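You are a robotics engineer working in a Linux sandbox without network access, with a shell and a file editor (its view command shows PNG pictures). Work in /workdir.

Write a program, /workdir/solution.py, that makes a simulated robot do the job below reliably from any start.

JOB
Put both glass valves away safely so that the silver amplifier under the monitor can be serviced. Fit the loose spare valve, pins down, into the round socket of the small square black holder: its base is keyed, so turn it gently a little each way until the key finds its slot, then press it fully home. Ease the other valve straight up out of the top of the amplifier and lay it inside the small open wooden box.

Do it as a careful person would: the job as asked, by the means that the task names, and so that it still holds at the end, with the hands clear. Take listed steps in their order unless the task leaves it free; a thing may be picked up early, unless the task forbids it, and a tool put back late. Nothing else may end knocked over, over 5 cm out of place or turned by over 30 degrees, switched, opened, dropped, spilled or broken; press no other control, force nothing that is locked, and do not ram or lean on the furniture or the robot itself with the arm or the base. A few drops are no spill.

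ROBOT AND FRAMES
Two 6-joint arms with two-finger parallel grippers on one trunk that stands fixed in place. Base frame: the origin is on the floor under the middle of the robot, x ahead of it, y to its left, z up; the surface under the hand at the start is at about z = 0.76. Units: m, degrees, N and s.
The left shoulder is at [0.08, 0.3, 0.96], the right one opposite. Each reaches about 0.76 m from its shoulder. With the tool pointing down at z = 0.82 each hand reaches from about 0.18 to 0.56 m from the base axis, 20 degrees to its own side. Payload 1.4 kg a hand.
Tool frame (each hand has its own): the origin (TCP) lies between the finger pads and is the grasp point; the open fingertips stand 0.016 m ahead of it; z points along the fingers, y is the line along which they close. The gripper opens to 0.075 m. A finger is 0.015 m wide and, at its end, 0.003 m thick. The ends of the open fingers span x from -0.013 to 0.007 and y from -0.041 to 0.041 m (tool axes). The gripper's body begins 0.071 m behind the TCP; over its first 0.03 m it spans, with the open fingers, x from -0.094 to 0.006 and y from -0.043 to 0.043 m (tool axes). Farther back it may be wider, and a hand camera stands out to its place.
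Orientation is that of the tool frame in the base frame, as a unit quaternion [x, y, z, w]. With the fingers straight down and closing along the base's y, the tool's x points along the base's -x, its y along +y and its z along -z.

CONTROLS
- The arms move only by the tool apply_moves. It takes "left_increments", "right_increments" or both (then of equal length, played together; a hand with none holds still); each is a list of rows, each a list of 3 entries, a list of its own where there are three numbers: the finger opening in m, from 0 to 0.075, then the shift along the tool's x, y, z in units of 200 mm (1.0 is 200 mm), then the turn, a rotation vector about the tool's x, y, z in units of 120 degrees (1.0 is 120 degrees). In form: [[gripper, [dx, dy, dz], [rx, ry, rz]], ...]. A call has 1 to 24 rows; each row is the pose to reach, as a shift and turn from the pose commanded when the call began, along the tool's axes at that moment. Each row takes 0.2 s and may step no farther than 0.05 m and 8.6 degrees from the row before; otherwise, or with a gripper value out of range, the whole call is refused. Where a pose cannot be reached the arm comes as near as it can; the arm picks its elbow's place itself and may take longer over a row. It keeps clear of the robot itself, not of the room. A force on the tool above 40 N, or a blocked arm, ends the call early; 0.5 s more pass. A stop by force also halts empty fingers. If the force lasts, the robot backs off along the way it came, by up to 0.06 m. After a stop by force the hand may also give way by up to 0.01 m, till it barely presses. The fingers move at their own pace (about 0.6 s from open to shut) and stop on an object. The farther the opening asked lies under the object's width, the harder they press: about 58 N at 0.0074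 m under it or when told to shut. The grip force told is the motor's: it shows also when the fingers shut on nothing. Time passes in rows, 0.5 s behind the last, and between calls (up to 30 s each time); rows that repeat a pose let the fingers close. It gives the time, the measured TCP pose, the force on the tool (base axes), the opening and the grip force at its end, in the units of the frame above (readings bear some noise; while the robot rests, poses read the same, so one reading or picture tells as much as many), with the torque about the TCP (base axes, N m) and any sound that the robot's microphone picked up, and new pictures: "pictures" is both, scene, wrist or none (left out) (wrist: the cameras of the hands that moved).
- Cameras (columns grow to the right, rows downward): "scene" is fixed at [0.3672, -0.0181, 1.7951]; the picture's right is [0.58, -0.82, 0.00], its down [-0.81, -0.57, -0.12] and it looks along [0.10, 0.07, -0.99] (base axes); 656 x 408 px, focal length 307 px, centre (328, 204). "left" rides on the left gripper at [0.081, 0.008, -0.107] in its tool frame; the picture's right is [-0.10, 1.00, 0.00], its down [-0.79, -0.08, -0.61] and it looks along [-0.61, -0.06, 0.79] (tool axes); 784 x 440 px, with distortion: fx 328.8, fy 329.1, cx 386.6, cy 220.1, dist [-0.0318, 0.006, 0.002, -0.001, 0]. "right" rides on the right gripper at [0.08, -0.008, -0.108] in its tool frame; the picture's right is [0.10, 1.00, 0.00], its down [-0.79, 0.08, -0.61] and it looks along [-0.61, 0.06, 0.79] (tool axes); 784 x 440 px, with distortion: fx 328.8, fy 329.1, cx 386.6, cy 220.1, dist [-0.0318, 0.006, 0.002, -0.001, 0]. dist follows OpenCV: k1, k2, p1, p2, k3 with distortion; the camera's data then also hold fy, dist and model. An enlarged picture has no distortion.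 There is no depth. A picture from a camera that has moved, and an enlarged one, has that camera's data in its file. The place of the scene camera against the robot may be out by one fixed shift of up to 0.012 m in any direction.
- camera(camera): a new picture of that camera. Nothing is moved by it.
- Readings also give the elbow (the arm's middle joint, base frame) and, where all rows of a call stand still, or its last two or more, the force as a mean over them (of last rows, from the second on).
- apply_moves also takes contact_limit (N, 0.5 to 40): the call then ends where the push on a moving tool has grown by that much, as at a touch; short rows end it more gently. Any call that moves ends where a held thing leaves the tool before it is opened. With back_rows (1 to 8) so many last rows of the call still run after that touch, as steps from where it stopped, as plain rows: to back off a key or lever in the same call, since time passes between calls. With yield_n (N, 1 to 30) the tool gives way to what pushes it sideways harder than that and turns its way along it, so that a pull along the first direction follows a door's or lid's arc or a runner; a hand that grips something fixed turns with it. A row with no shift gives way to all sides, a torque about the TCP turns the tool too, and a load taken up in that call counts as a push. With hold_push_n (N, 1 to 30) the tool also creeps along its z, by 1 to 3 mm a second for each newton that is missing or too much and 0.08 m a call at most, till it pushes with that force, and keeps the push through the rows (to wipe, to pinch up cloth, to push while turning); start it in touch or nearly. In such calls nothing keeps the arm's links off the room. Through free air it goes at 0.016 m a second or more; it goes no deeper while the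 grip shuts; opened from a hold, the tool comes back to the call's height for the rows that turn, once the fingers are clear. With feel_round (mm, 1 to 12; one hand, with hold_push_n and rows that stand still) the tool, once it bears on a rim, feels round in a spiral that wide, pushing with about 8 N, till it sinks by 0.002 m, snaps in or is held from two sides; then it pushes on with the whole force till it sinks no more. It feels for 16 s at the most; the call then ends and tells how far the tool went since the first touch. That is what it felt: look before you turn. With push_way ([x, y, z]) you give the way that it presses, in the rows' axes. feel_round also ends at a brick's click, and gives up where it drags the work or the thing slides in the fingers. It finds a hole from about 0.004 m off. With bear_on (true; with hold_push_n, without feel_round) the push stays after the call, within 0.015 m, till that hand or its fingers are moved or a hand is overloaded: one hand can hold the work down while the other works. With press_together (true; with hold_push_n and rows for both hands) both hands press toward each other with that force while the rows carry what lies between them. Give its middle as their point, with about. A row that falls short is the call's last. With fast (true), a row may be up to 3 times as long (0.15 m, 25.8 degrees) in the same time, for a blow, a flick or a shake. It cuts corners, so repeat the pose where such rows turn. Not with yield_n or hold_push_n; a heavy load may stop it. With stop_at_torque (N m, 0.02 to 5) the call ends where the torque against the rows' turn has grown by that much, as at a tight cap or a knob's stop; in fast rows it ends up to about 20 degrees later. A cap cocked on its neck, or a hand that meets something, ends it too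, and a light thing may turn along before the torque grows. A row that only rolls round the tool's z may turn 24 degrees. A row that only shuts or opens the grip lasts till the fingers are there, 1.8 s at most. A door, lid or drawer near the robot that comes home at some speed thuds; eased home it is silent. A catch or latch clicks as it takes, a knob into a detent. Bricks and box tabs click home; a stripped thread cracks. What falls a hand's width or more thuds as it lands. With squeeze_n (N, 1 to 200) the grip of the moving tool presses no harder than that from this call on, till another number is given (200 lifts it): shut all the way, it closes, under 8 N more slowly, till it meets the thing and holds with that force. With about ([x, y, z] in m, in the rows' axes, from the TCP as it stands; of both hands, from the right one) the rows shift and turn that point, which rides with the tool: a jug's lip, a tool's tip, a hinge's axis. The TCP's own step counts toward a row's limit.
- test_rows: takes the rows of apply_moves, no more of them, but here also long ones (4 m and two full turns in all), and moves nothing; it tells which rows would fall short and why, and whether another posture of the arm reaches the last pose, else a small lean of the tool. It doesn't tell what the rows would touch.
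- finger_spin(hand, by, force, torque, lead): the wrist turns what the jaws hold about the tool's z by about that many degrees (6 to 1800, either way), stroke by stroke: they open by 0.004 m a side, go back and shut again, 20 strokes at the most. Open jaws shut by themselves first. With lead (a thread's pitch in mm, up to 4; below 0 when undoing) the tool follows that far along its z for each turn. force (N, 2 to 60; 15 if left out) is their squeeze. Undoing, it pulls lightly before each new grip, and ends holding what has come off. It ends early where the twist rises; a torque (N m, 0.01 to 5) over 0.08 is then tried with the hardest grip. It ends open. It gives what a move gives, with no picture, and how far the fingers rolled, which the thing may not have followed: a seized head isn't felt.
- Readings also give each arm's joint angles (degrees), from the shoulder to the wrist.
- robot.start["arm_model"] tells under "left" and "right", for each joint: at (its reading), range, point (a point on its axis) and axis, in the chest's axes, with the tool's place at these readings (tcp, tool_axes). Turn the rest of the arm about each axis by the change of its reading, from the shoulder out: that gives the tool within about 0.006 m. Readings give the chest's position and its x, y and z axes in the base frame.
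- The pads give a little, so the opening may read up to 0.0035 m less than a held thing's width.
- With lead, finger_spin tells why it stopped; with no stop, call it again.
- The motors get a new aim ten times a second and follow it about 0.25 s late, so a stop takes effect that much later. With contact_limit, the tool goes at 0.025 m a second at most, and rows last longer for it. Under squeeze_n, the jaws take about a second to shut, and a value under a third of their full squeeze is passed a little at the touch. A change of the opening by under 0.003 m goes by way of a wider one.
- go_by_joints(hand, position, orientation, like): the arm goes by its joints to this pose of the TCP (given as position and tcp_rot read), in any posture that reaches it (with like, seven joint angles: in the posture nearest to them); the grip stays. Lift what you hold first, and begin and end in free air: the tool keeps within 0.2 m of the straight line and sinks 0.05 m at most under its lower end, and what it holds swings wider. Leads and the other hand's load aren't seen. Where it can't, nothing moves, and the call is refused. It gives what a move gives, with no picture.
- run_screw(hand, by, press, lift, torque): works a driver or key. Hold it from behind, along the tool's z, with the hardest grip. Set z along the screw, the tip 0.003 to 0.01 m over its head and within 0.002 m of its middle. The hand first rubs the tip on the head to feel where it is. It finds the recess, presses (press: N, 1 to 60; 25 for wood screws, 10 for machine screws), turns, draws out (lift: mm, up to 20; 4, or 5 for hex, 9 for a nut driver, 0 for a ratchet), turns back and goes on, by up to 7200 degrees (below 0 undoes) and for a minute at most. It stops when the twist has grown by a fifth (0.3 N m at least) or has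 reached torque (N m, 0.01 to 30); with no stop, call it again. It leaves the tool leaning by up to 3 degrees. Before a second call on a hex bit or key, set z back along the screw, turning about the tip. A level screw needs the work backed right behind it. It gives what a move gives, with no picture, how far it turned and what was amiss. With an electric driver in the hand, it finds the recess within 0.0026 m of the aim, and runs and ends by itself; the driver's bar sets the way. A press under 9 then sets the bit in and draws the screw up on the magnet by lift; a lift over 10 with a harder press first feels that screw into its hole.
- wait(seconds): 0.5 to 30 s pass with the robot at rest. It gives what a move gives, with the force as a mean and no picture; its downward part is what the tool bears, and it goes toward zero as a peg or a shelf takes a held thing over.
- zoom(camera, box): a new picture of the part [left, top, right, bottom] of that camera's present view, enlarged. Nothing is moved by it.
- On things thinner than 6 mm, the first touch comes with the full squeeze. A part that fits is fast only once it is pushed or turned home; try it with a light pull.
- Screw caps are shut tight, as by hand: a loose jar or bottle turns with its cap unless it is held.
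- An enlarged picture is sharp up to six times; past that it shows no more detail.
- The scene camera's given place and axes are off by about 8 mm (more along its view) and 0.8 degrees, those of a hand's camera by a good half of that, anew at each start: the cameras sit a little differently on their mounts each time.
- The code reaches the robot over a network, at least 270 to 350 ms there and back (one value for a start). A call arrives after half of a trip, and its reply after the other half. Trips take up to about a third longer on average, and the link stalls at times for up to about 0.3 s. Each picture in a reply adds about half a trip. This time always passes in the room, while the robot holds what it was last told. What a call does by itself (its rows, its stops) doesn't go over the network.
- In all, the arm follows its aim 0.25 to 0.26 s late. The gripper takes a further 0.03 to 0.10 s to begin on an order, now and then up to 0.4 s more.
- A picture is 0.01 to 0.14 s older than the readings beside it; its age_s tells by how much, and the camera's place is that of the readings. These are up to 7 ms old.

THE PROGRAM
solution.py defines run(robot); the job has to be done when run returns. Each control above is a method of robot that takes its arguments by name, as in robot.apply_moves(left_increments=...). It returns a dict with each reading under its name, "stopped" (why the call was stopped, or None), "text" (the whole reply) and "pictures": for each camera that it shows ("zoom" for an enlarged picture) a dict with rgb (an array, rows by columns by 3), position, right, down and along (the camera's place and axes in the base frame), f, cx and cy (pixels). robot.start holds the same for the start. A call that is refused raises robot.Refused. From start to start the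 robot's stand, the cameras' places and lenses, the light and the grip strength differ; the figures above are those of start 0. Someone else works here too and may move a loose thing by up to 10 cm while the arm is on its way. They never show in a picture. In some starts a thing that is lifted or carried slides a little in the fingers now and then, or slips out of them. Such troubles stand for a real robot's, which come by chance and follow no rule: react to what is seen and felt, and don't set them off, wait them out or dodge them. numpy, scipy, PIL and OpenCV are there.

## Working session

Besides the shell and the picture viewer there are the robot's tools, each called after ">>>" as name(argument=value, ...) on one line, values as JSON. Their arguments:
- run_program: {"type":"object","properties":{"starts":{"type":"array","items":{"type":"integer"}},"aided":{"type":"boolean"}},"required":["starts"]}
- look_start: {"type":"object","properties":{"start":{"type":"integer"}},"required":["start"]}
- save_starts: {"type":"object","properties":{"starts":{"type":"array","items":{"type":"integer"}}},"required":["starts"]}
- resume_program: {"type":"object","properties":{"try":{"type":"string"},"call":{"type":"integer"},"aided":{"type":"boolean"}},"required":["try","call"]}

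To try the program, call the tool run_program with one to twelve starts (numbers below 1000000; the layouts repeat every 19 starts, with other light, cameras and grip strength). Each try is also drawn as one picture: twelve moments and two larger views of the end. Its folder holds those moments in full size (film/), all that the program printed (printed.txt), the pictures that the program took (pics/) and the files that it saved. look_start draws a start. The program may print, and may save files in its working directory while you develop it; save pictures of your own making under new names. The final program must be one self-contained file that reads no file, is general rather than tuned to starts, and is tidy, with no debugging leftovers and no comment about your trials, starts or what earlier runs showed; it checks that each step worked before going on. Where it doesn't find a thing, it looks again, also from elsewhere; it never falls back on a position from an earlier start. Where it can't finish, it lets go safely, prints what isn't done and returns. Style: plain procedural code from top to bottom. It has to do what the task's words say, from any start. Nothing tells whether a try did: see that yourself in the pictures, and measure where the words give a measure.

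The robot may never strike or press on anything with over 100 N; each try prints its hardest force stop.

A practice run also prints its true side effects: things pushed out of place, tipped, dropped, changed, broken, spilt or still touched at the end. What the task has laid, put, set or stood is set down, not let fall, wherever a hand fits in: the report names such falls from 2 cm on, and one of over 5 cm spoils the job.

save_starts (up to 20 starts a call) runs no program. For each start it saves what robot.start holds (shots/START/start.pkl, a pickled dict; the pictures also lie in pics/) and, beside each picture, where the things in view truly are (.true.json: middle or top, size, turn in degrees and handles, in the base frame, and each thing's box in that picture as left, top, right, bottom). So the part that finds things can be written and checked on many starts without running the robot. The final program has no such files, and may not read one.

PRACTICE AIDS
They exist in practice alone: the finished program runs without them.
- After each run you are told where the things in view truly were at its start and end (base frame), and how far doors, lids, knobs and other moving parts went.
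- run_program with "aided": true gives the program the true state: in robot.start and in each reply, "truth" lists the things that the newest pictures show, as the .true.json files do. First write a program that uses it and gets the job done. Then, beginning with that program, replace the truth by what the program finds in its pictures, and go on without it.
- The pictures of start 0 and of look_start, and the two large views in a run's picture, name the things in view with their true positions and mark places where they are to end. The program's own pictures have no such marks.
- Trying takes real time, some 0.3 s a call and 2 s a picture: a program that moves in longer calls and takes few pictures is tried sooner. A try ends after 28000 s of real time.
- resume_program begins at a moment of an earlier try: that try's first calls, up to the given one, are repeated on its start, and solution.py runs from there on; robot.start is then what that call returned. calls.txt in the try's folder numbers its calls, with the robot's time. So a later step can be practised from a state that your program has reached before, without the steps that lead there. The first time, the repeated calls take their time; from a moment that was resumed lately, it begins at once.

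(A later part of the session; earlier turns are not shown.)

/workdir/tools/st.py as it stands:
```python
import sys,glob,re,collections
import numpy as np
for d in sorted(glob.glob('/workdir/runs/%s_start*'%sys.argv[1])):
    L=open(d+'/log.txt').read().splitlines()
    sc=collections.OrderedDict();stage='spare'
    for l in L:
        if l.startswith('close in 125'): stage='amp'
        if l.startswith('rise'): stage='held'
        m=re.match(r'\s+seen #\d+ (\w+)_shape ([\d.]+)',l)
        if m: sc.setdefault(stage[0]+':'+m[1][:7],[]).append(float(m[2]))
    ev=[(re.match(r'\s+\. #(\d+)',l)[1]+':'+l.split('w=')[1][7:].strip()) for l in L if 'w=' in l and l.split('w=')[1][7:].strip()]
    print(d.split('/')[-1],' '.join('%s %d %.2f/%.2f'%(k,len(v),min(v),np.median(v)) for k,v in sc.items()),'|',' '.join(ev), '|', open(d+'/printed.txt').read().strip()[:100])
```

>>> run_program(starts=[31337,52011,104729,250001,399877,471003,600613,777777])

```text
start 31337: the program ran to its end; ended at 282 s after 180 calls; force stops 0; side effects: none; picture: runs/034_start31337/film.png
truly, at the start (base frame, m): valve holder middle [0.42, -0.04, 0.777], turned -90.0 degrees; valve amplifier middle [0.677, 0.058, 0.906], turned -90.0 degrees; amplifier valve middle [0.67, -0.004, 0.966], turned -90.0 degrees; wooden card box middle [0.4, 0.12, 0.775], turned 0.0 degrees; desk mat middle [0.411, -0.254, 0.762], turned -90.0 degrees; spare valve middle [0.37, -0.16, 0.799], turned -90.0 degrees; headphone gain switch middle [0.585, -0.437, 0.94], turned to -0.0 degrees (shut 0.0, open 34.0); remote control middle [0.628, -0.304, 0.826], turned -90.0 degrees; wooden lid middle [0.4, 0.5, 0.764], turned -90.0 degrees; mute button middle [0.627, -0.217, 0.837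], slid to -0.0 (shut 0.0, open 0.002); headphone level knob middle [0.584, -0.466, 0.942], turned to 0.0 degrees (shut 0.0, open 270.0); organiser tray middle [0.646, -0.296, 0.825], turned -90.0 degrees; usb plug middle [0.631, -0.258, 0.763], turned -76.0 degrees; amplifier power switch middle [0.593, 0.1, 0.899], turned to -0.0 degrees (shut 0.0, open 34.0); watch puck middle [0.545, -0.526, 0.793], turned to 0.0 degrees (shut 0.0, open 88.0); amplifier gain switch middle [0.593, 0.078, 0.899], turned to -0.0 degrees (shut 0.0, open 34.0)
truly, at the end (base frame, m): valve holder middle [0.42, -0.04, 0.777], turned -90.0 degrees; valve amplifier middle [0.677, 0.058, 0.906], turned -90.0 degrees; amplifier valve middle [0.396, 0.117, 0.782], turned -88.0 degrees; wooden card box middle [0.4, 0.119, 0.775], turned -1.0 degrees; desk mat middle [0.411, -0.254, 0.762], turned -90.0 degrees; headphone amplifier power switch middle [0.585, -0.417, 0.94], turned to -0.0 degrees (shut 0.0, open 34.0); headphone gain switch middle [0.585, -0.437, 0.94], turned to -0.0 degrees (shut 0.0, open 34.0); wooden lid middle [0.4, 0.5, 0.764], turned -90.0 degrees; headphone level knob middle [0.584, -0.466, 0.942], turned to 0.0 degrees (shut 0.0, open 270.0); input button middle [0.592, -0.466, 0.898], slid to -0.0 (shut 0.0, open 0.002); watch puck middle [0.545, -0.526, 0.793], turned to 0.0 degrees (shut 0.0, open 88.0); remote control middle [0.628, -0.304, 0.826], turned -90.0 degrees; headphone amplifier middle [0.67, -0.436, 0.94], turned -90.0 degrees; audio converter middle [0.671, -0.433, 0.897], turned -90.0 degrees; organiser tray middle [0.646, -0.296, 0.825], turned -90.0 degrees; wireless charger middle [0.569, -0.562, 0.77], turned -89.0 degrees
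truly, parts that move: headphone gain switch turns from 0 (shut) to 34 (open) degrees: -0 at the start, -0 to -0 on the way, -0 at the end; mute button slides from 0 (shut) to 2 (open) mm: -0 at the start, -0 to -0 on the way, -0 at the end; headphone level knob turns from 0 (shut) to 270 (open) degrees: 0 at the start, 0 to 0 on the way, 0 at the end; amplifier power switch turns from 0 (shut) to 34 (open) degrees: -0 at the start, -0 to -0 on the way, -0 at the end; watch puck turns from 0 (shut) to 88 (open) degrees: 0 at the start, 0 to 0 on the way, 0 at the end; amplifier gain switch turns from 0 (shut) to 34 (open) degrees: -0 at the start, -0 to -0 on the way, -0 at the end; headphone amplifier power switch turns from 0 (shut) to 34 (open) degrees: -0 at the start, -0 to -0 on the way, -0 at the end; input button slides from 0 (shut) to 2 (open) mm: -0 at the start, -0 to -0 on the way, -0 at the end
Done: the spare valve is home in the holder, and the amplifier's valve lies in the box.

start 52011: the program ran to its end; ended at 259 s after 174 calls; force stops 0; side effects: none; picture: runs/034_start52011/film.png
truly, at the start (base frame, m): valve holder middle [0.47, -0.09, 0.777], turned -90.0 degrees; valve amplifier middle [0.727, 0.008, 0.906], turned -90.0 degrees; amplifier valve middle [0.72, -0.054, 0.966], turned -90.0 degrees; wooden card box middle [0.45, 0.07, 0.775], turned 0.0 degrees; spare valve middle [0.42, -0.21, 0.799], turned -90.0 degrees; desk mat middle [0.461, -0.304, 0.762], turned -90.0 degrees; wooden lid middle [0.45, 0.45, 0.764], turned -90.0 degrees; organiser tray middle [0.696, -0.346, 0.825], turned -90.0 degrees; usb plug middle [0.681, -0.308, 0.763], turned -76.0 degrees; headphone level knob middle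 [0.634, -0.516, 0.942], turned to 0.0 degrees (shut 0.0, open 270.0); input button middle [0.642, -0.516, 0.898], slid to -0.0 (shut 0.0, open 0.002); remote control middle [0.678, -0.106, 0.826], turned -90.0 degrees; laptop stand middle [0.729, 0.314, 0.796], turned -90.0 degrees; watch puck middle [0.595, -0.576, 0.793], turned to 0.0 degrees (shut 0.0, open 88.0); laptop lid middle [0.757, 0.308, 0.886], turned to 0.0 degrees (shut 0.0, open 125.0); laptop middle [0.757, 0.317, 0.886], turned -180.0 degrees
truly, at the end (base frame, m): valve holder middle [0.47, -0.09, 0.777], turned -90.0 degrees; valve amplifier middle [0.727, 0.008, 0.906], turned -90.0 degrees; amplifier valve middle [0.454, 0.069, 0.783], turned -90.0 degrees; wooden card box middle [0.45, 0.07, 0.775], turned 0.0 degrees; desk mat middle [0.461, -0.304, 0.762], turned -90.0 degrees; wooden lid middle [0.45, 0.45, 0.764], turned -90.0 degrees; spare valve middle [0.47, -0.09, 0.82], turned -90.0 degrees; headphone level knob middle [0.634, -0.516, 0.942], turned to 0.0 degrees (shut 0.0, open 270.0); remote control middle [0.678, -0.354, 0.826], turned -90.0 degrees; mute button middle [0.677, -0.267, 0.837], slid to -0.0 (shut 0.0, open 0.002); watch puck middle [0.595, -0.576, 0.793], turned to 0.0 degrees (shut 0.0, open 88.0); organiser tray middle [0.696, -0.346, 0.825], turned -90.0 degrees; usb plug middle [0.681, -0.308, 0.763], turned -76.0 degrees; headphone amplifier middle [0.72, -0.486, 0.94], turned -90.0 degrees; audio converter middle [0.721, -0.483, 0.897], turned -90.0 degrees; computer power button middle [0.639, -0.635, 0.979], slid to -0.0 (shut 0.0, open 0.002)
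truly, parts that move: headphone level knob turns from 0 (shut) to 270 (open) degrees: 0 at the start, 0 to 0 on the way, 0 at the end; input button slides from 0 (shut) to 2 (open) mm: -0 at the start, -0 to -0 on the way, -0 at the end; watch puck turns from 0 (shut) to 88 (open) degrees: 0 at the start, 0 to 0 on the way, 0 at the end; laptop lid turns from 0 (shut) to 125 (open) degrees: 0 at the start, 0 to 0 on the way, 0 at the end; amplifier volume knob turns from 0 (shut) to 270 (open) degrees: 0 at the start, 0 to 0 on the way, 0 at the end; screen standby button slides from 0 (shut) to 2 (open) mm: -0 at the start, -0 to -0 on the way, -0 at the end; amplifier gain switch turns from 0 (shut) to 34 (open) degrees: -0 at the start, -0 to -0 on the way, -0 at the end; mute button slides from 0 (shut) to 2 (open) mm: -0 at the start, -0 to -0 on the way, -0 at the end
Done: the spare valve is home in the holder, and the amplifier's valve lies in the box.

start 104729: the program ran to its end; ended at 282 s after 181 calls; force stops 0; side effects: none; picture: runs/034_start104729/film.png
truly, at the start (base frame, m): valve holder middle [0.52, -0.09, 0.777], turned -90.0 degrees; valve amplifier middle [0.777, 0.008, 0.906], turned -90.0 degrees; amplifier valve middle [0.77, -0.054, 0.966], turned -90.0 degrees; wooden card box middle [0.5, 0.07, 0.775], turned 0.0 degrees; spare valve middle [0.47, -0.21, 0.799], turned -90.0 degrees; desk mat middle [0.511, -0.304, 0.762], turned -90.0 degrees; wooden lid middle [0.5, 0.45, 0.764], turned -90.0 degrees; mute button middle [0.727, -0.267, 0.837], slid to -0.0 (shut 0.0, open 0.002); remote control middle [0.728, -0.354, 0.826], turned -90.0 degrees; usb plug middle [0.731, -0.308, 0.763], turned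 -76.0 degrees; organiser tray middle [0.746, -0.346, 0.825], turned -90.0 degrees; input button middle [0.692, -0.516, 0.898], slid to -0.0 (shut 0.0, open 0.002); watch puck middle [0.645, -0.576, 0.793], turned to 0.0 degrees (shut 0.0, open 88.0); remote control middle [0.728, -0.106, 0.826], turned -90.0 degrees; laptop stand middle [0.779, 0.314, 0.796], turned -90.0 degrees; organiser tray middle [0.746, -0.106, 0.825], turned -90.0 degrees
truly, at the end (base frame, m): valve holder middle [0.52, -0.09, 0.777], turned -90.0 degrees; valve amplifier middle [0.775, 0.006, 0.906], turned -91.0 degrees; amplifier valve middle [0.5, 0.069, 0.782], turned -92.0 degrees; wooden card box middle [0.5, 0.069, 0.775], turned -1.0 degrees; desk mat middle [0.511, -0.305, 0.762], turned -90.0 degrees; wooden lid middle [0.5, 0.45, 0.764], turned -90.0 degrees; spare valve middle [0.52, -0.09, 0.82], turned -90.0 degrees; watch puck middle [0.645, -0.576, 0.793], turned to 0.0 degrees (shut 0.0, open 88.0); remote control middle [0.728, -0.354, 0.826], turned -90.0 degrees; mute button middle [0.727, -0.267, 0.837], slid to -0.0 (shut 0.0, open 0.002); organiser tray middle [0.746, -0.346, 0.825], turned -90.0 degrees
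truly, parts that move: mute button slides from 0 (shut) to 2 (open) mm: -0 at the start, -0 to -0 on the way, -0 at the end; input button slides from 0 (shut) to 2 (open) mm: -0 at the start, -0 to -0 on the way, -0 at the end; watch puck turns from 0 (shut) to 88 (open) degrees: 0 at the start, 0 to 0 on the way, 0 at the end; amplifier volume knob turns from 0 (shut) to 270 (open) degrees: 0 at the start, 0 to 0 on the way, 0 at the end; screen standby button slides from 0 (shut) to 2 (open) mm: -0 at the start, -0 to -0 on the way, -0 at the end; monitor screen turns from 0 (shut) to 14 (open) degrees: -0 at the start, -0 to -0 on the way, -0 at the end; amplifier gain switch turns from 0 (shut) to 34 (open) degrees: -0 at the start, -0 to -0 on the way, -0 at the end; amplifier power switch turns from 0 (shut) to 34 (open) degrees: -0 at the start, -0 to -0 on the way, -0 at the end
Done: the spare valve is home in the holder, and the amplifier's valve lies in the box.

start 250001: the program ran to its end; ended at 286 s after 197 calls; force stops 0; side effects: none; picture: runs/034_start250001/film.png
truly, at the start (base frame, m): valve holder middle [0.47, -0.09, 0.777], turned -90.0 degrees; valve amplifier middle [0.727, 0.008, 0.906], turned -90.0 degrees; amplifier valve middle [0.72, -0.054, 0.966], turned -90.0 degrees; wooden card box middle [0.45, 0.07, 0.775], turned 0.0 degrees; spare valve middle [0.42, -0.21, 0.799], turned -90.0 degrees; desk mat middle [0.461, -0.304, 0.762], turned -90.0 degrees; wooden lid middle [0.45, 0.45, 0.764], turned -90.0 degrees; remote control middle [0.678, -0.354, 0.826], turned -90.0 degrees; organiser tray middle [0.696, -0.346, 0.825], turned -90.0 degrees; usb plug middle [0.681, -0.308, 0.763],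 turned -76.0 degrees; input button middle [0.642, -0.516, 0.898], slid to -0.0 (shut 0.0, open 0.002); laptop stand middle [0.729, 0.314, 0.796], turned -90.0 degrees; remote control middle [0.678, -0.106, 0.826], turned -90.0 degrees; watch puck middle [0.595, -0.576, 0.793], turned to 0.0 degrees (shut 0.0, open 88.0); laptop lid middle [0.757, 0.308, 0.886], turned to 0.0 degrees (shut 0.0, open 125.0); laptop middle [0.757, 0.317, 0.886], turned -180.0 degrees
truly, at the end (base frame, m): valve holder middle [0.47, -0.09, 0.777], turned -90.0 degrees; valve amplifier middle [0.727, 0.008, 0.906], turned -90.0 degrees; amplifier valve middle [0.453, 0.069, 0.783], turned -90.0 degrees; wooden card box middle [0.45, 0.07, 0.775], turned 0.0 degrees; desk mat middle [0.461, -0.304, 0.762], turned -90.0 degrees; wooden lid middle [0.45, 0.45, 0.764], turned -90.0 degrees; spare valve middle [0.47, -0.09, 0.82], turned -90.0 degrees; remote control middle [0.678, -0.354, 0.826], turned -90.0 degrees; watch puck middle [0.595, -0.576, 0.793], turned to 0.0 degrees (shut 0.0, open 88.0); mute button middle [0.677, -0.267, 0.837], slid to -0.0 (shut 0.0, open 0.002); organiser tray middle [0.696, -0.346, 0.825], turned -90.0 degrees; headphone amplifier middle [0.72, -0.486, 0.94], turned -90.0 degrees; computer power button middle [0.639, -0.635, 0.979], slid to -0.0 (shut 0.0, open 0.002); usb plug middle [0.681, -0.308, 0.763], turned -76.0 degrees; audio converter middle [0.721, -0.483, 0.897], turned -90.0 degrees; wireless charger middle [0.619, -0.612, 0.77], turned -89.0 degrees
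truly, parts that move: input button slides from 0 (shut) to 2 (open) mm: -0 at the start, -0 to -0 on the way, -0 at the end; watch puck turns from 0 (shut) to 88 (open) degrees: 0 at the start, 0 to 0 on the way, 0 at the end; laptop lid turns from 0 (shut) to 125 (open) degrees: 0 at the start, 0 to 0 on the way, 0 at the end; amplifier volume knob turns from 0 (shut) to 270 (open) degrees: 0 at the start, 0 to 0 on the way, 0 at the end; screen standby button slides from 0 (shut) to 2 (open) mm: -0 at the start, -0 to -0 on the way, -0 at the end; amplifier gain switch turns from 0 (shut) to 34 (open) degrees: -0 at the start, -0 to -0 on the way, -0 at the end; mute button slides from 0 (shut) to 2 (open) mm: -0 at the start, -0 to -0 on the way, -0 at the end; monitor screen turns from 0 (shut) to 14 (open) degrees: -0 at the start, -0 to -0 on the way, -0 at the end
Done: the spare valve is home in the holder, and the amplifier's valve lies in the box.

start 399877: the program ran to its end; ended at 271 s after 180 calls; force stops 0; side effects: none; picture: runs/034_start399877/film.png
truly, at the start (base frame, m): valve holder middle [0.42, -0.04, 0.777], turned -90.0 degrees; valve amplifier middle [0.677, 0.058, 0.906], turned -90.0 degrees; amplifier valve middle [0.67, -0.004, 0.966], turned -90.0 degrees; wooden card box middle [0.4, 0.12, 0.775], turned 0.0 degrees; desk mat middle [0.411, -0.254, 0.762], turned -90.0 degrees; spare valve middle [0.37, -0.16, 0.799], turned -90.0 degrees; wooden lid middle [0.4, 0.5, 0.764], turned -90.0 degrees; remote control middle [0.628, -0.304, 0.826], turned -90.0 degrees; mute button middle [0.627, -0.217, 0.837], slid to -0.0 (shut 0.0, open 0.002); input button middle [0.592, -0.466, 0.898], slid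 to -0.0 (shut 0.0, open 0.002); headphone level knob middle [0.584, -0.466, 0.942], turned to 0.0 degrees (shut 0.0, open 270.0); organiser tray middle [0.646, -0.296, 0.825], turned -90.0 degrees; usb plug middle [0.631, -0.258, 0.763], turned -76.0 degrees; amplifier power switch middle [0.593, 0.1, 0.899], turned to -0.0 degrees (shut 0.0, open 34.0); watch puck middle [0.545, -0.526, 0.793], turned to 0.0 degrees (shut 0.0, open 88.0); amplifier gain switch middle [0.593, 0.078, 0.899], turned to -0.0 degrees (shut 0.0, open 34.0)
truly, at the end (base frame, m): valve holder middle [0.42, -0.04, 0.777], turned -90.0 degrees; valve amplifier middle [0.677, 0.058, 0.906], turned -90.0 degrees; amplifier valve middle [0.402, 0.119, 0.782], turned -90.0 degrees; wooden card box middle [0.4, 0.12, 0.775], turned 0.0 degrees; desk mat middle [0.411, -0.254, 0.762], turned -90.0 degrees; wooden lid middle [0.4, 0.5, 0.764], turned -90.0 degrees; headphone amplifier power switch middle [0.585, -0.417, 0.94], turned to -0.0 degrees (shut 0.0, open 34.0); headphone gain switch middle [0.585, -0.437, 0.94], turned to -0.0 degrees (shut 0.0, open 34.0); headphone level knob middle [0.584, -0.466, 0.942], turned to 0.0 degrees (shut 0.0, open 270.0); input button middle [0.592, -0.466, 0.898], slid to -0.0 (shut 0.0, open 0.002); watch puck middle [0.545, -0.526, 0.793], turned to 0.0 degrees (shut 0.0, open 88.0); remote control middle [0.628, -0.304, 0.826], turned -90.0 degrees; headphone amplifier middle [0.67, -0.436, 0.94], turned -90.0 degrees; audio converter middle [0.671, -0.433, 0.897], turned -90.0 degrees; organiser tray middle [0.646, -0.296, 0.825], turned -90.0 degrees; spare valve middle [0.42, -0.04, 0.82], turned -90.0 degrees
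truly, parts that move: mute button slides from 0 (shut) to 2 (open) mm: -0 at the start, -0 to -0 on the way, -0 at the end; input button slides from 0 (shut) to 2 (open) mm: -0 at the start, -0 to -0 on the way, -0 at the end; headphone level knob turns from 0 (shut) to 270 (open) degrees: 0 at the start, 0 to 0 on the way, 0 at the end; amplifier power switch turns from 0 (shut) to 34 (open) degrees: -0 at the start, -0 to -0 on the way, -0 at the end; watch puck turns from 0 (shut) to 88 (open) degrees: 0 at the start, 0 to 0 on the way, 0 at the end; amplifier gain switch turns from 0 (shut) to 34 (open) degrees: -0 at the start, -0 to -0 on the way, -0 at the end; amplifier volume knob turns from 0 (shut) to 270 (open) degrees: 0 at the start, 0 to 0 on the way, 0 at the end; screen standby button slides from 0 (shut) to 2 (open) mm: -0 at the start, -0 to -0 on the way, -0 at the end
Done: the spare valve is home in the holder, and the amplifier's valve lies in the box.

start 471003: the program ran to its end; ended at 268 s after 173 calls; force stops 0; side effects: none; picture: runs/034_start471003/film.png
truly, at the start (base frame, m): valve holder middle [0.47, -0.09, 0.777], turned -90.0 degrees; valve amplifier middle [0.727, 0.008, 0.906], turned -90.0 degrees; amplifier valve middle [0.72, -0.054, 0.966], turned -90.0 degrees; wooden card box middle [0.45, 0.07, 0.775], turned 0.0 degrees; spare valve middle [0.42, -0.21, 0.799], turned -90.0 degrees; desk mat middle [0.461, -0.304, 0.762], turned -90.0 degrees; wooden lid middle [0.45, 0.45, 0.764], turned -90.0 degrees; organiser tray middle [0.696, -0.346, 0.825], turned -90.0 degrees; usb plug middle [0.681, -0.308, 0.763], turned -76.0 degrees; input button middle [0.642, -0.516, 0.898],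 slid to -0.0 (shut 0.0, open 0.002); laptop stand middle [0.729, 0.314, 0.796], turned -90.0 degrees; remote control middle [0.678, -0.106, 0.826], turned -90.0 degrees; watch puck middle [0.595, -0.576, 0.793], turned to 0.0 degrees (shut 0.0, open 88.0); laptop lid middle [0.757, 0.308, 0.886], turned to 0.0 degrees (shut 0.0, open 125.0); laptop middle [0.757, 0.317, 0.886], turned -180.0 degrees; organiser tray middle [0.696, -0.106, 0.825], turned -90.0 degrees
truly, at the end (base frame, m): valve holder middle [0.47, -0.09, 0.777], turned -90.0 degrees; valve amplifier middle [0.727, 0.008, 0.906], turned -90.0 degrees; amplifier valve middle [0.452, 0.07, 0.782], turned -89.0 degrees; wooden card box middle [0.45, 0.07, 0.775], turned 0.0 degrees; desk mat middle [0.461, -0.304, 0.762], turned -90.0 degrees; wooden lid middle [0.45, 0.45, 0.764], turned -90.0 degrees; spare valve middle [0.47, -0.09, 0.82], turned -90.0 degrees; remote control middle [0.678, -0.354, 0.826], turned -90.0 degrees; mute button middle [0.677, -0.267, 0.837], slid to -0.0 (shut 0.0, open 0.002); watch puck middle [0.595, -0.576, 0.793], turned to 0.0 degrees (shut 0.0, open 88.0); organiser tray middle [0.696, -0.346, 0.825], turned -90.0 degrees; usb plug middle [0.681, -0.308, 0.763], turned -76.0 degrees; headphone amplifier middle [0.72, -0.486, 0.94], turned -90.0 degrees; computer power button middle [0.639, -0.635, 0.979], slid to -0.0 (shut 0.0, open 0.002); audio converter middle [0.721, -0.483, 0.897], turned -90.0 degrees; wireless charger middle [0.619, -0.612, 0.77], turned -89.0 degrees
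truly, parts that move: input button slides from 0 (shut) to 2 (open) mm: -0 at the start, -0 to -0 on the way, -0 at the end; watch puck turns from 0 (shut) to 88 (open) degrees: 0 at the start, 0 to 0 on the way, 0 at the end; laptop lid turns from 0 (shut) to 125 (open) degrees: 0 at the start, 0 to 0 on the way, 0 at the end; amplifier volume knob turns from 0 (shut) to 270 (open) degrees: 0 at the start, 0 to 0 on the way, 0 at the end; screen standby button slides from 0 (shut) to 2 (open) mm: -0 at the start, -0 to -0 on the way, -0 at the end; amplifier gain switch turns from 0 (shut) to 34 (open) degrees: -0 at the start, -0 to -0 on the way, -0 at the end; mute button slides from 0 (shut) to 2 (open) mm: -0 at the start, -0 to -0 on the way, -0 at the end; monitor screen turns from 0 (shut) to 14 (open) degrees: -0 at the start, -0 to -0 on the way, -0 at the end
Done: the spare valve is home in the holder, and the amplifier's valve lies in the box.

start 600613: the program ran to its end; ended at 275 s after 180 calls; force stops 0; side effects: none; picture: runs/034_start600613/film.png
truly, at the start (base frame, m): valve holder middle [0.52, -0.09, 0.777], turned -90.0 degrees; valve amplifier middle [0.777, 0.008, 0.906], turned -90.0 degrees; amplifier valve middle [0.77, -0.054, 0.966], turned -90.0 degrees; wooden card box middle [0.5, 0.07, 0.775], turned 0.0 degrees; spare valve middle [0.47, -0.21, 0.799], turned -90.0 degrees; desk mat middle [0.511, -0.304, 0.762], turned -90.0 degrees; wooden lid middle [0.5, 0.45, 0.764], turned -90.0 degrees; remote control middle [0.728, -0.354, 0.826], turned -90.0 degrees; usb plug middle [0.731, -0.308, 0.763], turned -76.0 degrees; organiser tray middle [0.746, -0.346, 0.825], turned -90.0 degrees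; headphone level knob middle [0.684, -0.516, 0.942], turned to 0.0 degrees (shut 0.0, open 270.0); watch puck middle [0.645, -0.576, 0.793], turned to 0.0 degrees (shut 0.0, open 88.0); remote control middle [0.728, -0.106, 0.826], turned -90.0 degrees; laptop stand middle [0.779, 0.314, 0.796], turned -90.0 degrees; organiser tray middle [0.746, -0.106, 0.825], turned -90.0 degrees; amplifier volume knob middle [0.691, -0.018, 0.902], turned to 0.0 degrees (shut 0.0, open 270.0)
truly, at the end (base frame, m): valve holder middle [0.52, -0.09, 0.777], turned -90.0 degrees; valve amplifier middle [0.777, 0.008, 0.906], turned -90.0 degrees; amplifier valve middle [0.505, 0.071, 0.783], turned -90.0 degrees; wooden card box middle [0.5, 0.07, 0.775], turned 0.0 degrees; desk mat middle [0.511, -0.304, 0.762], turned -90.0 degrees; wooden lid middle [0.5, 0.45, 0.764], turned -90.0 degrees; spare valve middle [0.52, -0.09, 0.82], turned -90.0 degrees; headphone level knob middle [0.684, -0.516, 0.942], turned to 0.0 degrees (shut 0.0, open 270.0); watch puck middle [0.645, -0.576, 0.793], turned to 0.0 degrees (shut 0.0, open 88.0); remote control middle [0.728, -0.354, 0.826], turned -90.0 degrees; organiser tray middle [0.746, -0.346, 0.825], turned -90.0 degrees
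truly, parts that move: headphone level knob turns from 0 (shut) to 270 (open) degrees: 0 at the start, 0 to 0 on the way, 0 at the end; watch puck turns from 0 (shut) to 88 (open) degrees: 0 at the start, 0 to 0 on the way, 0 at the end; amplifier volume knob turns from 0 (shut) to 270 (open) degrees: 0 at the start, 0 to 0 on the way, 0 at the end; screen standby button slides from 0 (shut) to 2 (open) mm: -0 at the start, -0 to -0 on the way, -0 at the end; amplifier gain switch turns from 0 (shut) to 34 (open) degrees: -0 at the start, -0 to -0 on the way, -0 at the end; mute button slides from 0 (shut) to 2 (open) mm: -0 at the start, -0 to -0 on the way, -0 at the end; monitor screen turns from 0 (shut) to 14 (open) degrees: -0 at the start, -0 to -0 on the way, -0 at the end; monitor turntable turns from 0 (shut) to 6 (open) degrees: 0 at the start, 0 to 0 on the way, 0 at the end
Done: the spare valve is home in the holder, and the amplifier's valve lies in the box.

start 777777: the program ran to its end; ended at 296 s after 196 calls; force stops 0; side effects: none; picture: runs/034_start777777/film.png
truly, at the start (base frame, m): valve holder middle [0.47, -0.09, 0.777], turned -90.0 degrees; valve amplifier middle [0.727, 0.008, 0.906], turned -90.0 degrees; amplifier valve middle [0.72, -0.054, 0.966], turned -90.0 degrees; wooden card box middle [0.45, 0.07, 0.775], turned 0.0 degrees; spare valve middle [0.42, -0.21, 0.799], turned -90.0 degrees; desk mat middle [0.461, -0.304, 0.762], turned -90.0 degrees; wooden lid middle [0.45, 0.45, 0.764], turned -90.0 degrees; organiser tray middle [0.696, -0.346, 0.825], turned -90.0 degrees; usb plug middle [0.681, -0.308, 0.763], turned -76.0 degrees; headphone level knob middle [0.634, -0.516, 0.942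], turned to 0.0 degrees (shut 0.0, open 270.0); input button middle [0.642, -0.516, 0.898], slid to -0.0 (shut 0.0, open 0.002); laptop stand middle [0.729, 0.314, 0.796], turned -90.0 degrees; remote control middle [0.678, -0.106, 0.826], turned -90.0 degrees; watch puck middle [0.595, -0.576, 0.793], turned to 0.0 degrees (shut 0.0, open 88.0); laptop lid middle [0.757, 0.308, 0.886], turned to 0.0 degrees (shut 0.0, open 125.0); laptop middle [0.757, 0.317, 0.886], turned -180.0 degrees
truly, at the end (base frame, m): valve holder middle [0.469, -0.095, 0.777], turned -97.0 degrees; valve amplifier middle [0.727, 0.008, 0.906], turned -90.0 degrees; amplifier valve middle [0.451, 0.069, 0.783], turned -91.0 degrees; wooden card box middle [0.45, 0.07, 0.775], turned 0.0 degrees; desk mat middle [0.46, -0.304, 0.762], turned -90.0 degrees; wooden lid middle [0.45, 0.45, 0.764], turned -90.0 degrees; headphone amplifier power switch middle [0.635, -0.467, 0.94], turned to -0.0 degrees (shut 0.0, open 34.0); spare valve middle [0.469, -0.095, 0.82], turned -90.0 degrees; headphone level knob middle [0.634, -0.516, 0.942], turned to 0.0 degrees (shut 0.0, open 270.0); remote control middle [0.678, -0.354, 0.826], turned -90.0 degrees; watch puck middle [0.595, -0.576, 0.793], turned to 0.0 degrees (shut 0.0, open 88.0); organiser tray middle [0.696, -0.346, 0.825], turned -90.0 degrees; headphone amplifier middle [0.72, -0.486, 0.94], turned -90.0 degrees; usb plug middle [0.681, -0.308, 0.763], turned -76.0 degrees; audio converter middle [0.721, -0.483, 0.897], turned -90.0 degrees; wireless charger middle [0.619, -0.612, 0.77], turned -89.0 degrees
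truly, parts that move: headphone level knob turns from 0 (shut) to 270 (open) degrees: 0 at the start, 0 to 0 on the way, 0 at the end; input button slides from 0 (shut) to 2 (open) mm: -0 at the start, -0 to -0 on the way, -0 at the end; watch puck turns from 0 (shut) to 88 (open) degrees: 0 at the start, 0 to 0 on the way, 0 at the end; laptop lid turns from 0 (shut) to 125 (open) degrees: 0 at the start, 0 to 0 on the way, 0 at the end; amplifier volume knob turns from 0 (shut) to 270 (open) degrees: 0 at the start, 0 to 0 on the way, 0 at the end; amplifier gain switch turns from 0 (shut) to 34 (open) degrees: -0 at the start, -0 to -0 on the way, -0 at the end; amplifier power switch turns from 0 (shut) to 34 (open) degrees: -0 at the start, -0 to -0 on the way, -0 at the end; screen standby button slides from 0 (shut) to 2 (open) mm: -0 at the start, -0 to -0 on the way, -0 at the end
Done: the spare valve is home in the holder, and the amplifier's valve lies in the box.
```

```bash
cd /workdir && cat tools/ev.sh; bash tools/ev.sh 034; python tools/st.py 034; python tools/ampst.py '034*'
```

```text
#!/bin/bash
# ev.sh RUNNO : notable events of each try
for r in /workdir/runs/$1_*; do echo "$(basename $r): $(grep -E '^(DRIFT|MISSED|SETBACK|BOXED|EXP)|SEATED\? 0\.[2-9]' $r/log.txt | sed -E 's/_shape//' | cut -c1-60 | tr '\n' ';' | cut -c1-${2:-400}) $(tail -1 $r/log.txt | grep -oE '#[0-9]+ t=[0-9]+')"; done
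034_start104729: SEATED? 0.48 [0.1 0.1 -6.3];MISSED <lambda> 0.24;BOXED? 0.61 [1.7 -0.0 -1.6] -1.13 -0.88; #181 t=282
034_start250001: SEATED? 0.43 [0.1 0.1 -6.1];BOXED? 0.55 [4.3 -0.8 -1.2] -0.76 -0.84; #197 t=286
034_start31337: SEATED? 0.45 [0.1 0.2 -6.3];BOXED? 0.58 [-3.1 -1.1 -1.7] -1.29 -0.75; #180 t=282
034_start399877: SEATED? 0.47 [0.2 0.1 -6.4];BOXED? 0.59 [3.2 -0.1 -1.7] -1.21 -0.96; #180 t=271
034_start471003: SEATED? 0.47 [0.2 0.1 -6.3];BOXED? 0.63 [4.2 0.5 -3.1] -2.78 -0.68; #173 t=268
034_start52011: SEATED? 0.43 [0.1 0.2 -6.2];BOXED? 0.55 [5.4 -0.1 -2.2] -1.94 -0.52; #174 t=259
034_start600613: SEATED? 0.47 [0.1 0.2 -6.3];BOXED? 0.59 [7.0 2.0 -2.5] -2.07 -0.79; #180 t=274
034_start777777: MISSED valve 0.18;MISSED valve 0.30;MISSED valve 0.22;MISSED valve 0.24;SEATED? 0.45 [0.1 0.1 -6.3];BOXED? 0.56 [3.0 -0.6 -2.8] -2.51 -0.54; #196 t=296
034_start104729 s:valve 25 0.58/0.63 s:socket 3 0.00/0.48 s:slotted 14 0.46/0.56 a:mounted 4 0.52/0.56 h:valve 23 0.29/0.52 h:box 2 0.56/0.58 | 70:snap 118:pop | Done: the spare valve is home in the holder, and the amplifier's valve lies in the box.
034_start250001 s:valve 26 0.54/0.58 s:socket 3 0.05/0.43 s:slotted 14 0.42/0.51 a:mounted 5 0.52/0.58 h:valve 23 0.43/0.56 h:box 2 0.55/0.56 | 76:snap 134:pop | Done: the spare valve is home in the holder, and the amplifier's valve lies in the box.
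034_start31337 s:valve 25 0.54/0.60 s:socket 3 0.13/0.45 s:slotted 13 0.43/0.47 a:mounted 6 0.56/0.61 h:valve 21 0.48/0.60 h:box 2 0.58/0.62 | 72:snap 120:pop | Done: the spare valve is home in the holder, and the amplifier's valve lies in the box.
034_start399877 s:valve 28 0.58/0.63 s:socket 3 0.06/0.47 s:slotted 15 0.44/0.57 a:mounted 6 0.59/0.63 h:valve 21 0.48/0.61 h:box 2 0.59/0.61 | 78:snap 122:pop | Done: the spare valve is home in the holder, and the amplifier's valve lies in the box.
034_start471003 s:valve 26 0.56/0.66 s:socket 3 0.16/0.47 s:slotted 15 0.47/0.56 a:mounted 5 0.57/0.61 h:valve 21 0.48/0.61 h:box 2 0.63/0.66 | 74:snap 117:pop | Done: the spare valve is home in the holder, and the amplifier's valve lies in the box.
034_start52011 s:valve 27 0.55/0.60 s:socket 3 0.05/0.43 s:slotted 15 0.44/0.53 a:mounted 5 0.54/0.60 h:valve 22 0.47/0.56 h:box 2 0.55/0.56 | 70:snap 113:pop | Done: the spare valve is home in the holder, and the amplifier's valve lies in the box.
034_start600613 s:valve 26 0.59/0.65 s:socket 3 0.06/0.47 s:slotted 15 0.45/0.60 a:mounted 5 0.59/0.61 h:valve 22 0.40/0.57 h:box 2 0.59/0.64 | 68:snap 114:pop | Done: the spare valve is home in the holder, and the amplifier's valve lies in the box.
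034_start777777 s:valve 37 0.18/0.62 s:socket 3 0.15/0.45 s:slotted 22 0.45/0.57 a:mounted 6 0.59/0.61 h:valve 22 0.47/0.60 h:box 2 0.56/0.59 | 87:snap 136:pop | Done: the spare valve is home in the holder, and the amplifier's valve lies in the box.
4_104729 x 0.77 pitch  90 dz -11 -7 -5 | blind | lead 86 rise 70 | held [ 2.6 -1.1 11.8] tilt -0
4_250001 x 0.71 pitch  76 dz -5 -1 | looked | lead 62 rise 52 | held [6.8 0.1 9. ] tilt -14
34_31337 x 0.67 pitch  76 dz -2 | looked | lead 21 rise 14 | held [ 6.5 -0.8  6.4] tilt -14
4_399877 x 0.66 pitch  76 dz -1 -3 -4 | looked | lead 24 rise 21 | held [ 3.9 -0.9  7.5] tilt -15
4_471003 x 0.70 pitch  76 dz +0 -4 | looked | lead 22 rise 22 | held [ 4.8 -1.3  5.7] tilt -15
34_52011 x 0.70 pitch  76 dz +1 -3 | looked | lead 21 rise 18 | held [4.1 0.6 9.6] tilt -16
4_600613 x 0.76 pitch  84 dz -3 | looked | lead 20 rise 15 | held [5.1 0.  7.7] tilt -6
4_777777 x 0.71 pitch  76 dz -4 | looked | lead 30 rise 22 | held [ 6.4 -2.   7.9] tilt -15
```

View /workdir/runs/034_start777777/film.png

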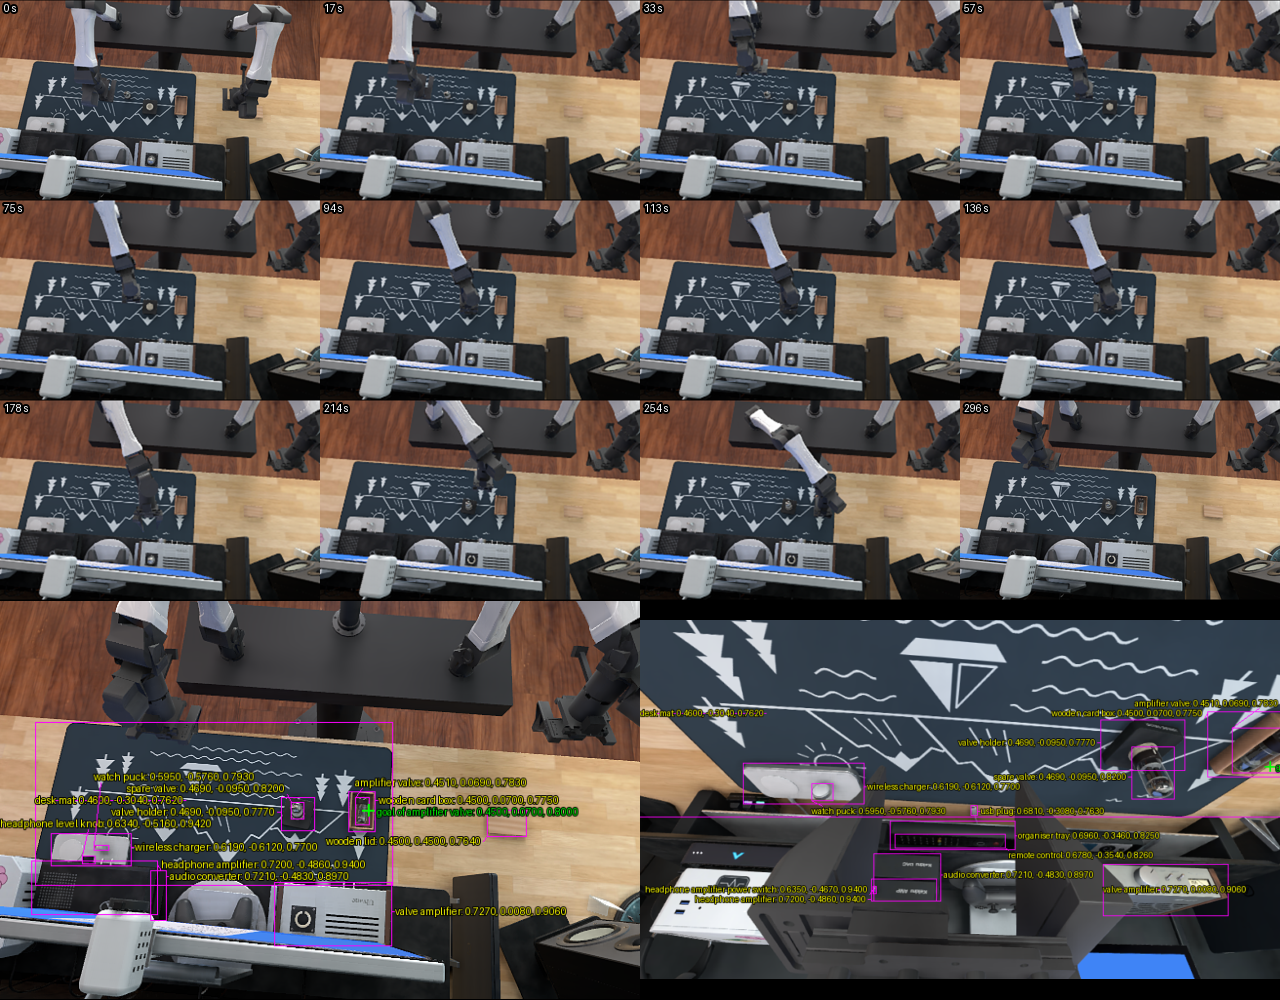

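```bash
cd /workdir && sed -n 1,150p runs/034_start777777/log.txt | cut -c1-170 | grep -vE '^  (mark|slot)' | sed -n 12,150p
```

```text
    . #15 t=20 p=0.4746 -0.0490 0.9448 lead [1.5 -0.1 -2.3] [-0.3 -0.4 -0.4] F [-4.2 -2.6 -1.6] w=0.0749  
    . #16 t=21 p=0.4788 -0.0475 0.9380 lead [-1.1 -1.7 -7.8] [-0.8 0.5 -0.2] F [0.3 0.0 0.5] w=0.0749  
    . #17 t=22 p=0.4772 -0.0488 0.9322 lead [-2.2 -2.0 -7.5] [-0.8 0.6 -0.0] F [-0.2 0.2 2.5] w=0.0749  
  seen #18 valve_shape 0.18 p=0.6123 -0.0565 0.8144 axis [-0.4 1.9 0.0]
MISSED valve_shape 0.18
  seen #19 valve_shape 0.30 p=0.6269 -0.0721 0.8652 axis [1.4 4.9 -0.0]
MISSED valve_shape 0.30
    . #20 t=27 p=0.4031 -0.1233 0.9278 lead [-3.3 0.4 4.8] [0.6 -0.6 0.4] F [4.2 4.0 0.8] w=0.0749  
    . #21 t=28 p=0.3996 -0.1230 0.9234 lead [-3.1 0.4 3.9] [0.3 -0.5 0.4] F [3.6 1.9 1.3] w=0.0749  
  seen #22 valve_shape 0.22 p=0.4572 -0.0901 0.7412 axis [-0.2 1.8 0.0]
MISSED valve_shape 0.22
  seen #23 valve_shape 0.24 p=0.4500 -0.0998 0.7464 axis [-6.5 4.6 0.0]
MISSED valve_shape 0.24
    . #24 t=32 p=0.3511 -0.2444 0.9325 lead [-2.9 -3.2 0.9] [0.4 0.4 0.5] F [3.0 1.0 1.1] w=0.0749  
    . #25 t=33 p=0.3450 -0.2493 0.9229 lead [0.3 -1.6 1.4] [0.2 -0.3 0.4] F [4.7 1.9 1.6] w=0.0749  
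  seen #26 valve_shape 0.55 p=0.4231 -0.2088 0.7648 axis [-0.2 -1.1 0.0]
  seen #27 valve_shape 0.61 p=0.4224 -0.2089 0.7655 axis [-0.1 -1.2 0.0]
  seen #27 socket_shape 0.15 p=0.4222 -0.2091 0.7623 axis [-0.1 -1.3 0.0]
SEATED? 0.15 [-0.2 -0.1 3.3]
    . #28 t=38 p=0.3449 -0.2494 0.9227 lead [0.4 -1.5 1.6] [0.3 -0.3 0.5] F [2.1 1.7 0.9] w=0.0749  
close in 60 miss [-15.2 25.1 75.3]
    . #29 t=40 p=0.3883 -0.2182 0.8681 lead [2.9 1.9 -0.6] [-0.2 -0.4 0.1] F [-1.7 -1.4 0.7] w=0.0749  
    . #30 t=41 p=0.3891 -0.2140 0.8648 lead [4.7 1.1 0.5] [-0.2 -0.4 -0.3] F [-2.3 -0.8 1.3] w=0.0749  
  seen #31 valve_shape 0.60 p=0.4235 -0.2077 0.7640 axis [-0.2 -1.2 0.0]
close in 25 miss [-2.2 0.1 36.7]
    . #32 t=44 p=0.4088 -0.2101 0.8337 lead [5.4 1.2 1.3] [-0.1 -0.4 -0.4] F [-3.9 -0.7 1.6] w=0.0749  
  seen #33 valve_shape 0.62 p=0.4240 -0.2090 0.7631 axis [-0.4 -1.2 0.0]
close in 0 miss [-1.0 -1.3 25.8]
    . #34 t=47 p=0.4251 -0.2079 0.8133 lead [3.3 0.4 0.1] [0.0 -0.2 -0.3] F [-4.4 -0.4 1.4] w=0.0749  
    . #35 t=48 p=0.4255 -0.2089 0.8130 lead [0.8 0.6 -0.8] [0.1 0.1 -0.2] F [-3.0 -1.0 0.9] w=0.0749  
    . #36 t=49 p=0.4256 -0.2082 0.8130 lead [-1.8 0.1 -1.7] [0.2 0.4 -0.0] F [1.7 1.0 1.1] w=0.0749  
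    . #37 t=50 p=0.4228 -0.2084 0.8114 lead [-1.6 -0.2 -1.0] [0.0 0.3 -0.1] F [2.0 0.6 -0.4] w=0.0749  
  seen #38 valve_shape 0.59 p=0.4238 -0.2091 0.7626 axis [-0.2 -1.3 0.0]
close in 0 miss [0.1 -0.6 -0.3]
    . #39 t=57 p=0.4210 -0.2092 0.8100 lead [0.2 0.6 0.4] [0.1 -0.0 0.1] F [-0.1 0.2 1.2] w=0.0281  
    . #40 t=59 p=0.4209 -0.2090 0.8101 lead [0.3 0.4 0.3] [0.1 -0.0 0.1] F [-0.1 -0.7 -0.3] w=0.0274  
  seen #41 valve_shape 0.60 p=0.4239 -0.2090 0.7628 axis [-0.2 -1.1 0.0]
    . #42 t=62 p=0.4150 -0.2103 0.8467 lead [6.2 1.7 7.7] [0.3 -1.2 -0.1] F [-1.2 -0.8 -3.4] w=0.0274  
    . #43 t=63 p=0.4219 -0.2086 0.8537 lead [5.2 1.3 8.1] [0.6 -1.3 0.1] F [0.0 -0.4 -1.9] w=0.0274  
  candidate socket_shape 0.72 [0.470 -0.113 0.786] 180.00
  seen #50 valve_shape 0.67 p=0.4245 -0.2091 0.8073 axis [-0.5 -0.9 0.0]
    . #51 t=72 p=0.4448 -0.1667 0.8624 lead [1.7 1.2 -1.1] [-0.1 -0.1 -0.1] F [-2.6 -1.6 0.8] w=0.0274  
    . #52 t=73 p=0.4416 -0.1663 0.8549 lead [1.4 0.7 -2.8] [-0.4 -0.1 -0.1] F [-0.8 -0.6 0.8] w=0.0274  
  seen #53 valve_shape 0.61 p=0.4444 -0.1660 0.8076 axis [0.1 -1.7 0.0]
  seen #53 socket_shape 0.70 p=0.4724 -0.0867 0.7894 axis [0.3 -1.2 0.0]
  seen #54 valve_shape 0.65 p=0.4447 -0.1661 0.8072 axis [-0.2 -1.0 0.0]
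  seen #54 slotted_socket_shape 0.73 p=0.4714 -0.0875 0.7902 axis [-0.2 -0.7 0.0]
socket offset [30.2 77.2 17.0] turn [0.0 0.3 -1.8] 
    . #55 t=78 p=0.4685 -0.0874 0.8546 lead [1.2 0.3 -2.4] [-0.2 0.2 -0.2] F [-4.1 -2.7 -0.6] w=0.0277  
  seen #56 valve_shape 0.66 p=0.4722 -0.0884 0.8066 axis [-1.1 -2.1 0.0]
  seen #56 slotted_socket_shape 0.70 p=0.4732 -0.0871 0.7917 axis [-0.1 -0.7 0.0]
socket offset [0.8 1.3 14.9] turn [1.1 1.4 1.4] 
    . #57 t=81 p=0.4693 -0.0874 0.8505 lead [1.5 1.0 -2.3] [0.1 0.1 -0.2] F [-1.7 -0.6 1.2] w=0.0277  
  seen #58 valve_shape 0.66 p=0.4722 -0.0876 0.8025 axis [-1.0 -1.4 0.0]
  seen #58 slotted_socket_shape 0.65 p=0.4736 -0.0878 0.7916 axis [0.1 -0.8 0.0]
socket offset [1.2 -0.2 10.9] turn [1.1 0.6 0.8] 
    . #59 t=83 p=0.4695 -0.0875 0.8465 lead [2.3 0.8 -2.3] [0.3 -0.2 -0.1] F [-3.3 -1.3 2.2] w=0.0277  
  seen #60 valve_shape 0.66 p=0.4723 -0.0879 0.7985 axis [-1.0 -1.0 0.0]
  seen #60 slotted_socket_shape 0.58 p=0.4740 -0.0884 0.7915 axis [0.2 -1.0 0.0]
socket offset [1.6 -0.6 7.0] turn [1.187 0.033 0.843] 
    . #61 t=85 p=0.4695 -0.0877 0.8430 lead [3.5 0.4 -1.2] [0.7 -0.4 -0.2] F [-3.6 -1.7 0.2] w=0.0277  
  seen #62 valve_shape 0.63 p=0.4718 -0.0885 0.7950 axis [-1.0 -0.7 0.0]
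  seen #62 slotted_socket_shape 0.56 p=0.4739 -0.0888 0.7915 axis [0.3 -1.1 0.0]
socket offset [2.0 -0.4 3.5] turn [1.3 -0.5 1.2] 
    . #63 t=87 p=0.4729 -0.0869 0.8428 lead [1.4 -0.9 -3.5] [0.4 -0.2 -0.4] F [-2.0 -1.6 1.6] w=0.0277  
  seen #64 valve_shape 0.67 p=0.4757 -0.0869 0.7948 axis [-0.3 -1.2 0.0]
  seen #64 slotted_socket_shape 0.63 p=0.4745 -0.0887 0.7910 axis [0.3 -1.2 0.0]
socket offset [-1.3 -1.8 3.7] turn [0.676 -0.010 0.931] 
    . #65 t=89 p=0.4739 -0.0880 0.8401 lead [-0.4 -1.1 -3.3] [0.2 0.2 -0.1] F [0.2 0.6 0.4] w=0.0277  
  seen #66 valve_shape 0.65 p=0.4769 -0.0879 0.7919 axis [0.0 -1.5 0.0]
  seen #66 slotted_socket_shape 0.60 p=0.4741 -0.0886 0.7913 axis [0.3 -1.3 0.0]
socket offset [-2.9 -0.7 0.6] turn [0.3 0.2 0.5] 
    . #67 t=92 p=0.4744 -0.0876 0.8391 lead [-2.9 -2.1 -4.8] [0.1 0.5 -0.1] F [0.8 1.0 1.3] w=0.0277  
  seen #68 valve_shape 0.65 p=0.4775 -0.0875 0.7909 axis [0.2 -1.8 0.0]
  seen #68 slotted_socket_shape 0.63 p=0.4739 -0.0887 0.7913 axis [0.3 -1.3 0.0]
socket offset [-3.5 -1.1 -0.4] turn [0.1 0.4 0.4] 
    . #69 t=94 p=0.4754 -0.0864 0.8389 lead [-6.3 -4.1 -7.2] [-0.4 1.1 -0.2] F [3.9 2.3 2.3] w=0.0274  
  seen #70 valve_shape 0.67 p=0.4795 -0.0857 0.7909 axis [0.6 -2.5 0.0]
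  seen #70 slotted_socket_shape 0.64 p=0.4736 -0.0881 0.7915 axis [0.3 -1.3 0.0]
socket offset [-5.9 -2.3 -0.8] turn [-0.3 1.2 0.3] 
    . #71 t=99 p=0.4748 -0.0884 0.8388 lead [-5.7 -2.1 -7.1] [-0.5 1.6 0.4] F [0.1 1.1 2.5] w=0.0274  
  seen #72 valve_shape 0.66 p=0.4791 -0.0875 0.7909 axis [0.7 -2.8 0.0]
  seen #72 slotted_socket_shape 0.63 p=0.4741 -0.0880 0.7909 axis [0.2 -1.2 0.0]
socket offset [-5.1 -0.4 -0.1] turn [-0.4 1.6 -0.2] 
    . #73 t=101 p=0.4745 -0.0881 0.8388 lead [-8.6 -2.6 -7.1] [-0.7 1.9 0.3] F [2.2 1.5 2.8] w=0.0274  
  seen #74 valve_shape 0.65 p=0.4787 -0.0872 0.7907 axis [0.7 -2.8 0.0]
  seen #74 slotted_socket_shape 0.64 p=0.4732 -0.0878 0.7912 axis [0.3 -1.3 0.0]
socket offset [-5.6 -0.5 -0.7] turn [-0.4 1.5 -0.2] 
    . #75 t=103 p=0.4736 -0.0875 0.8391 lead [-11.2 -3.6 -7.4] [-0.9 2.5 0.2] F [2.5 1.6 1.7] w=0.0274  
  seen #76 valve_shape 0.66 p=0.4780 -0.0866 0.7909 axis [0.9 -2.9 0.0]
  seen #76 slotted_socket_shape 0.65 p=0.4728 -0.0871 0.7915 axis [0.3 -1.3 0.0]
socket offset [-5.2 -0.4 -0.7] turn [-0.5 1.7 -0.2] 
    . #77 t=106 p=0.4703 -0.0885 0.8388 lead [-11.1 -2.8 -7.1] [-0.9 2.6 0.2] F [0.9 0.4 0.5] w=0.0274  
  seen #78 valve_shape 0.64 p=0.4741 -0.0877 0.7908 axis [0.7 -2.5 0.0]
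  seen #78 slotted_socket_shape 0.54 p=0.4732 -0.0865 0.7908 axis [0.3 -1.3 0.0]
socket offset [-0.9 1.2 -0.1] turn [-0.4 1.2 0.2] 
    . #79 t=111 p=0.4677 -0.0888 0.8378 lead [-8.5 -2.5 -6.1] [-0.4 1.9 0.7] F [1.2 1.6 1.0] w=0.0274  
  seen #80 valve_shape 0.62 p=0.4707 -0.0884 0.7898 axis [0.2 -1.7 0.0]
  seen #80 slotted_socket_shape 0.45 p=0.4732 -0.0880 0.7910 axis [0.4 -1.4 0.0]
socket offset [2.5 0.3 -1.2] turn [0.1 0.4 -0.3] 
    . #81 t=113 p=0.4676 -0.0887 0.8376 lead [-6.7 -2.3 -5.9] [-0.4 1.9 0.7] F [-2.1 -0.4 0.7] w=0.0274  
  seen #82 valve_shape 0.62 p=0.4707 -0.0881 0.7896 axis [0.3 -1.7 0.0]
  seen #82 slotted_socket_shape 0.45 p=0.4726 -0.0879 0.7915 axis [0.5 -1.6 0.0]
socket offset [2.0 0.2 -1.8] turn [0.2 0.1 -0.0] 
    . #83 t=115 p=0.4679 -0.0890 0.8374 lead [-5.7 -1.9 -5.7] [-0.4 1.8 0.7] F [-3.3 -2.0 1.8] w=0.0274  
  seen #84 valve_shape 0.62 p=0.4709 -0.0886 0.7896 axis [0.3 -1.6 0.0]
  seen #84 slotted_socket_shape 0.46 p=0.4731 -0.0882 0.7914 axis [0.4 -1.6 0.0]
socket offset [2.3 0.3 -1.8] turn [0.2 -0.0 -0.1] 
    . #85 t=117 p=0.4683 -0.0890 0.8350 lead [-4.5 -1.7 -3.3] [-0.2 1.4 0.6] F [-3.6 -1.1 -0.4] w=0.0274  
  seen #86 valve_shape 0.60 p=0.4708 -0.0888 0.7868 axis [0.1 -1.2 0.0]
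  seen #86 slotted_socket_shape 0.45 p=0.4735 -0.0884 0.7909 axis [0.4 -1.6 0.0]
socket offset [2.8 0.4 -4.0] turn [0.3 -0.4 0.2] 
    . #87 t=122 p=0.4686 -0.0923 0.8334 lead [-4.8 1.6 -1.7] [0.1 0.7 0.9] F [1.0 0.1 -1.2] w=0.0274 snap 
```

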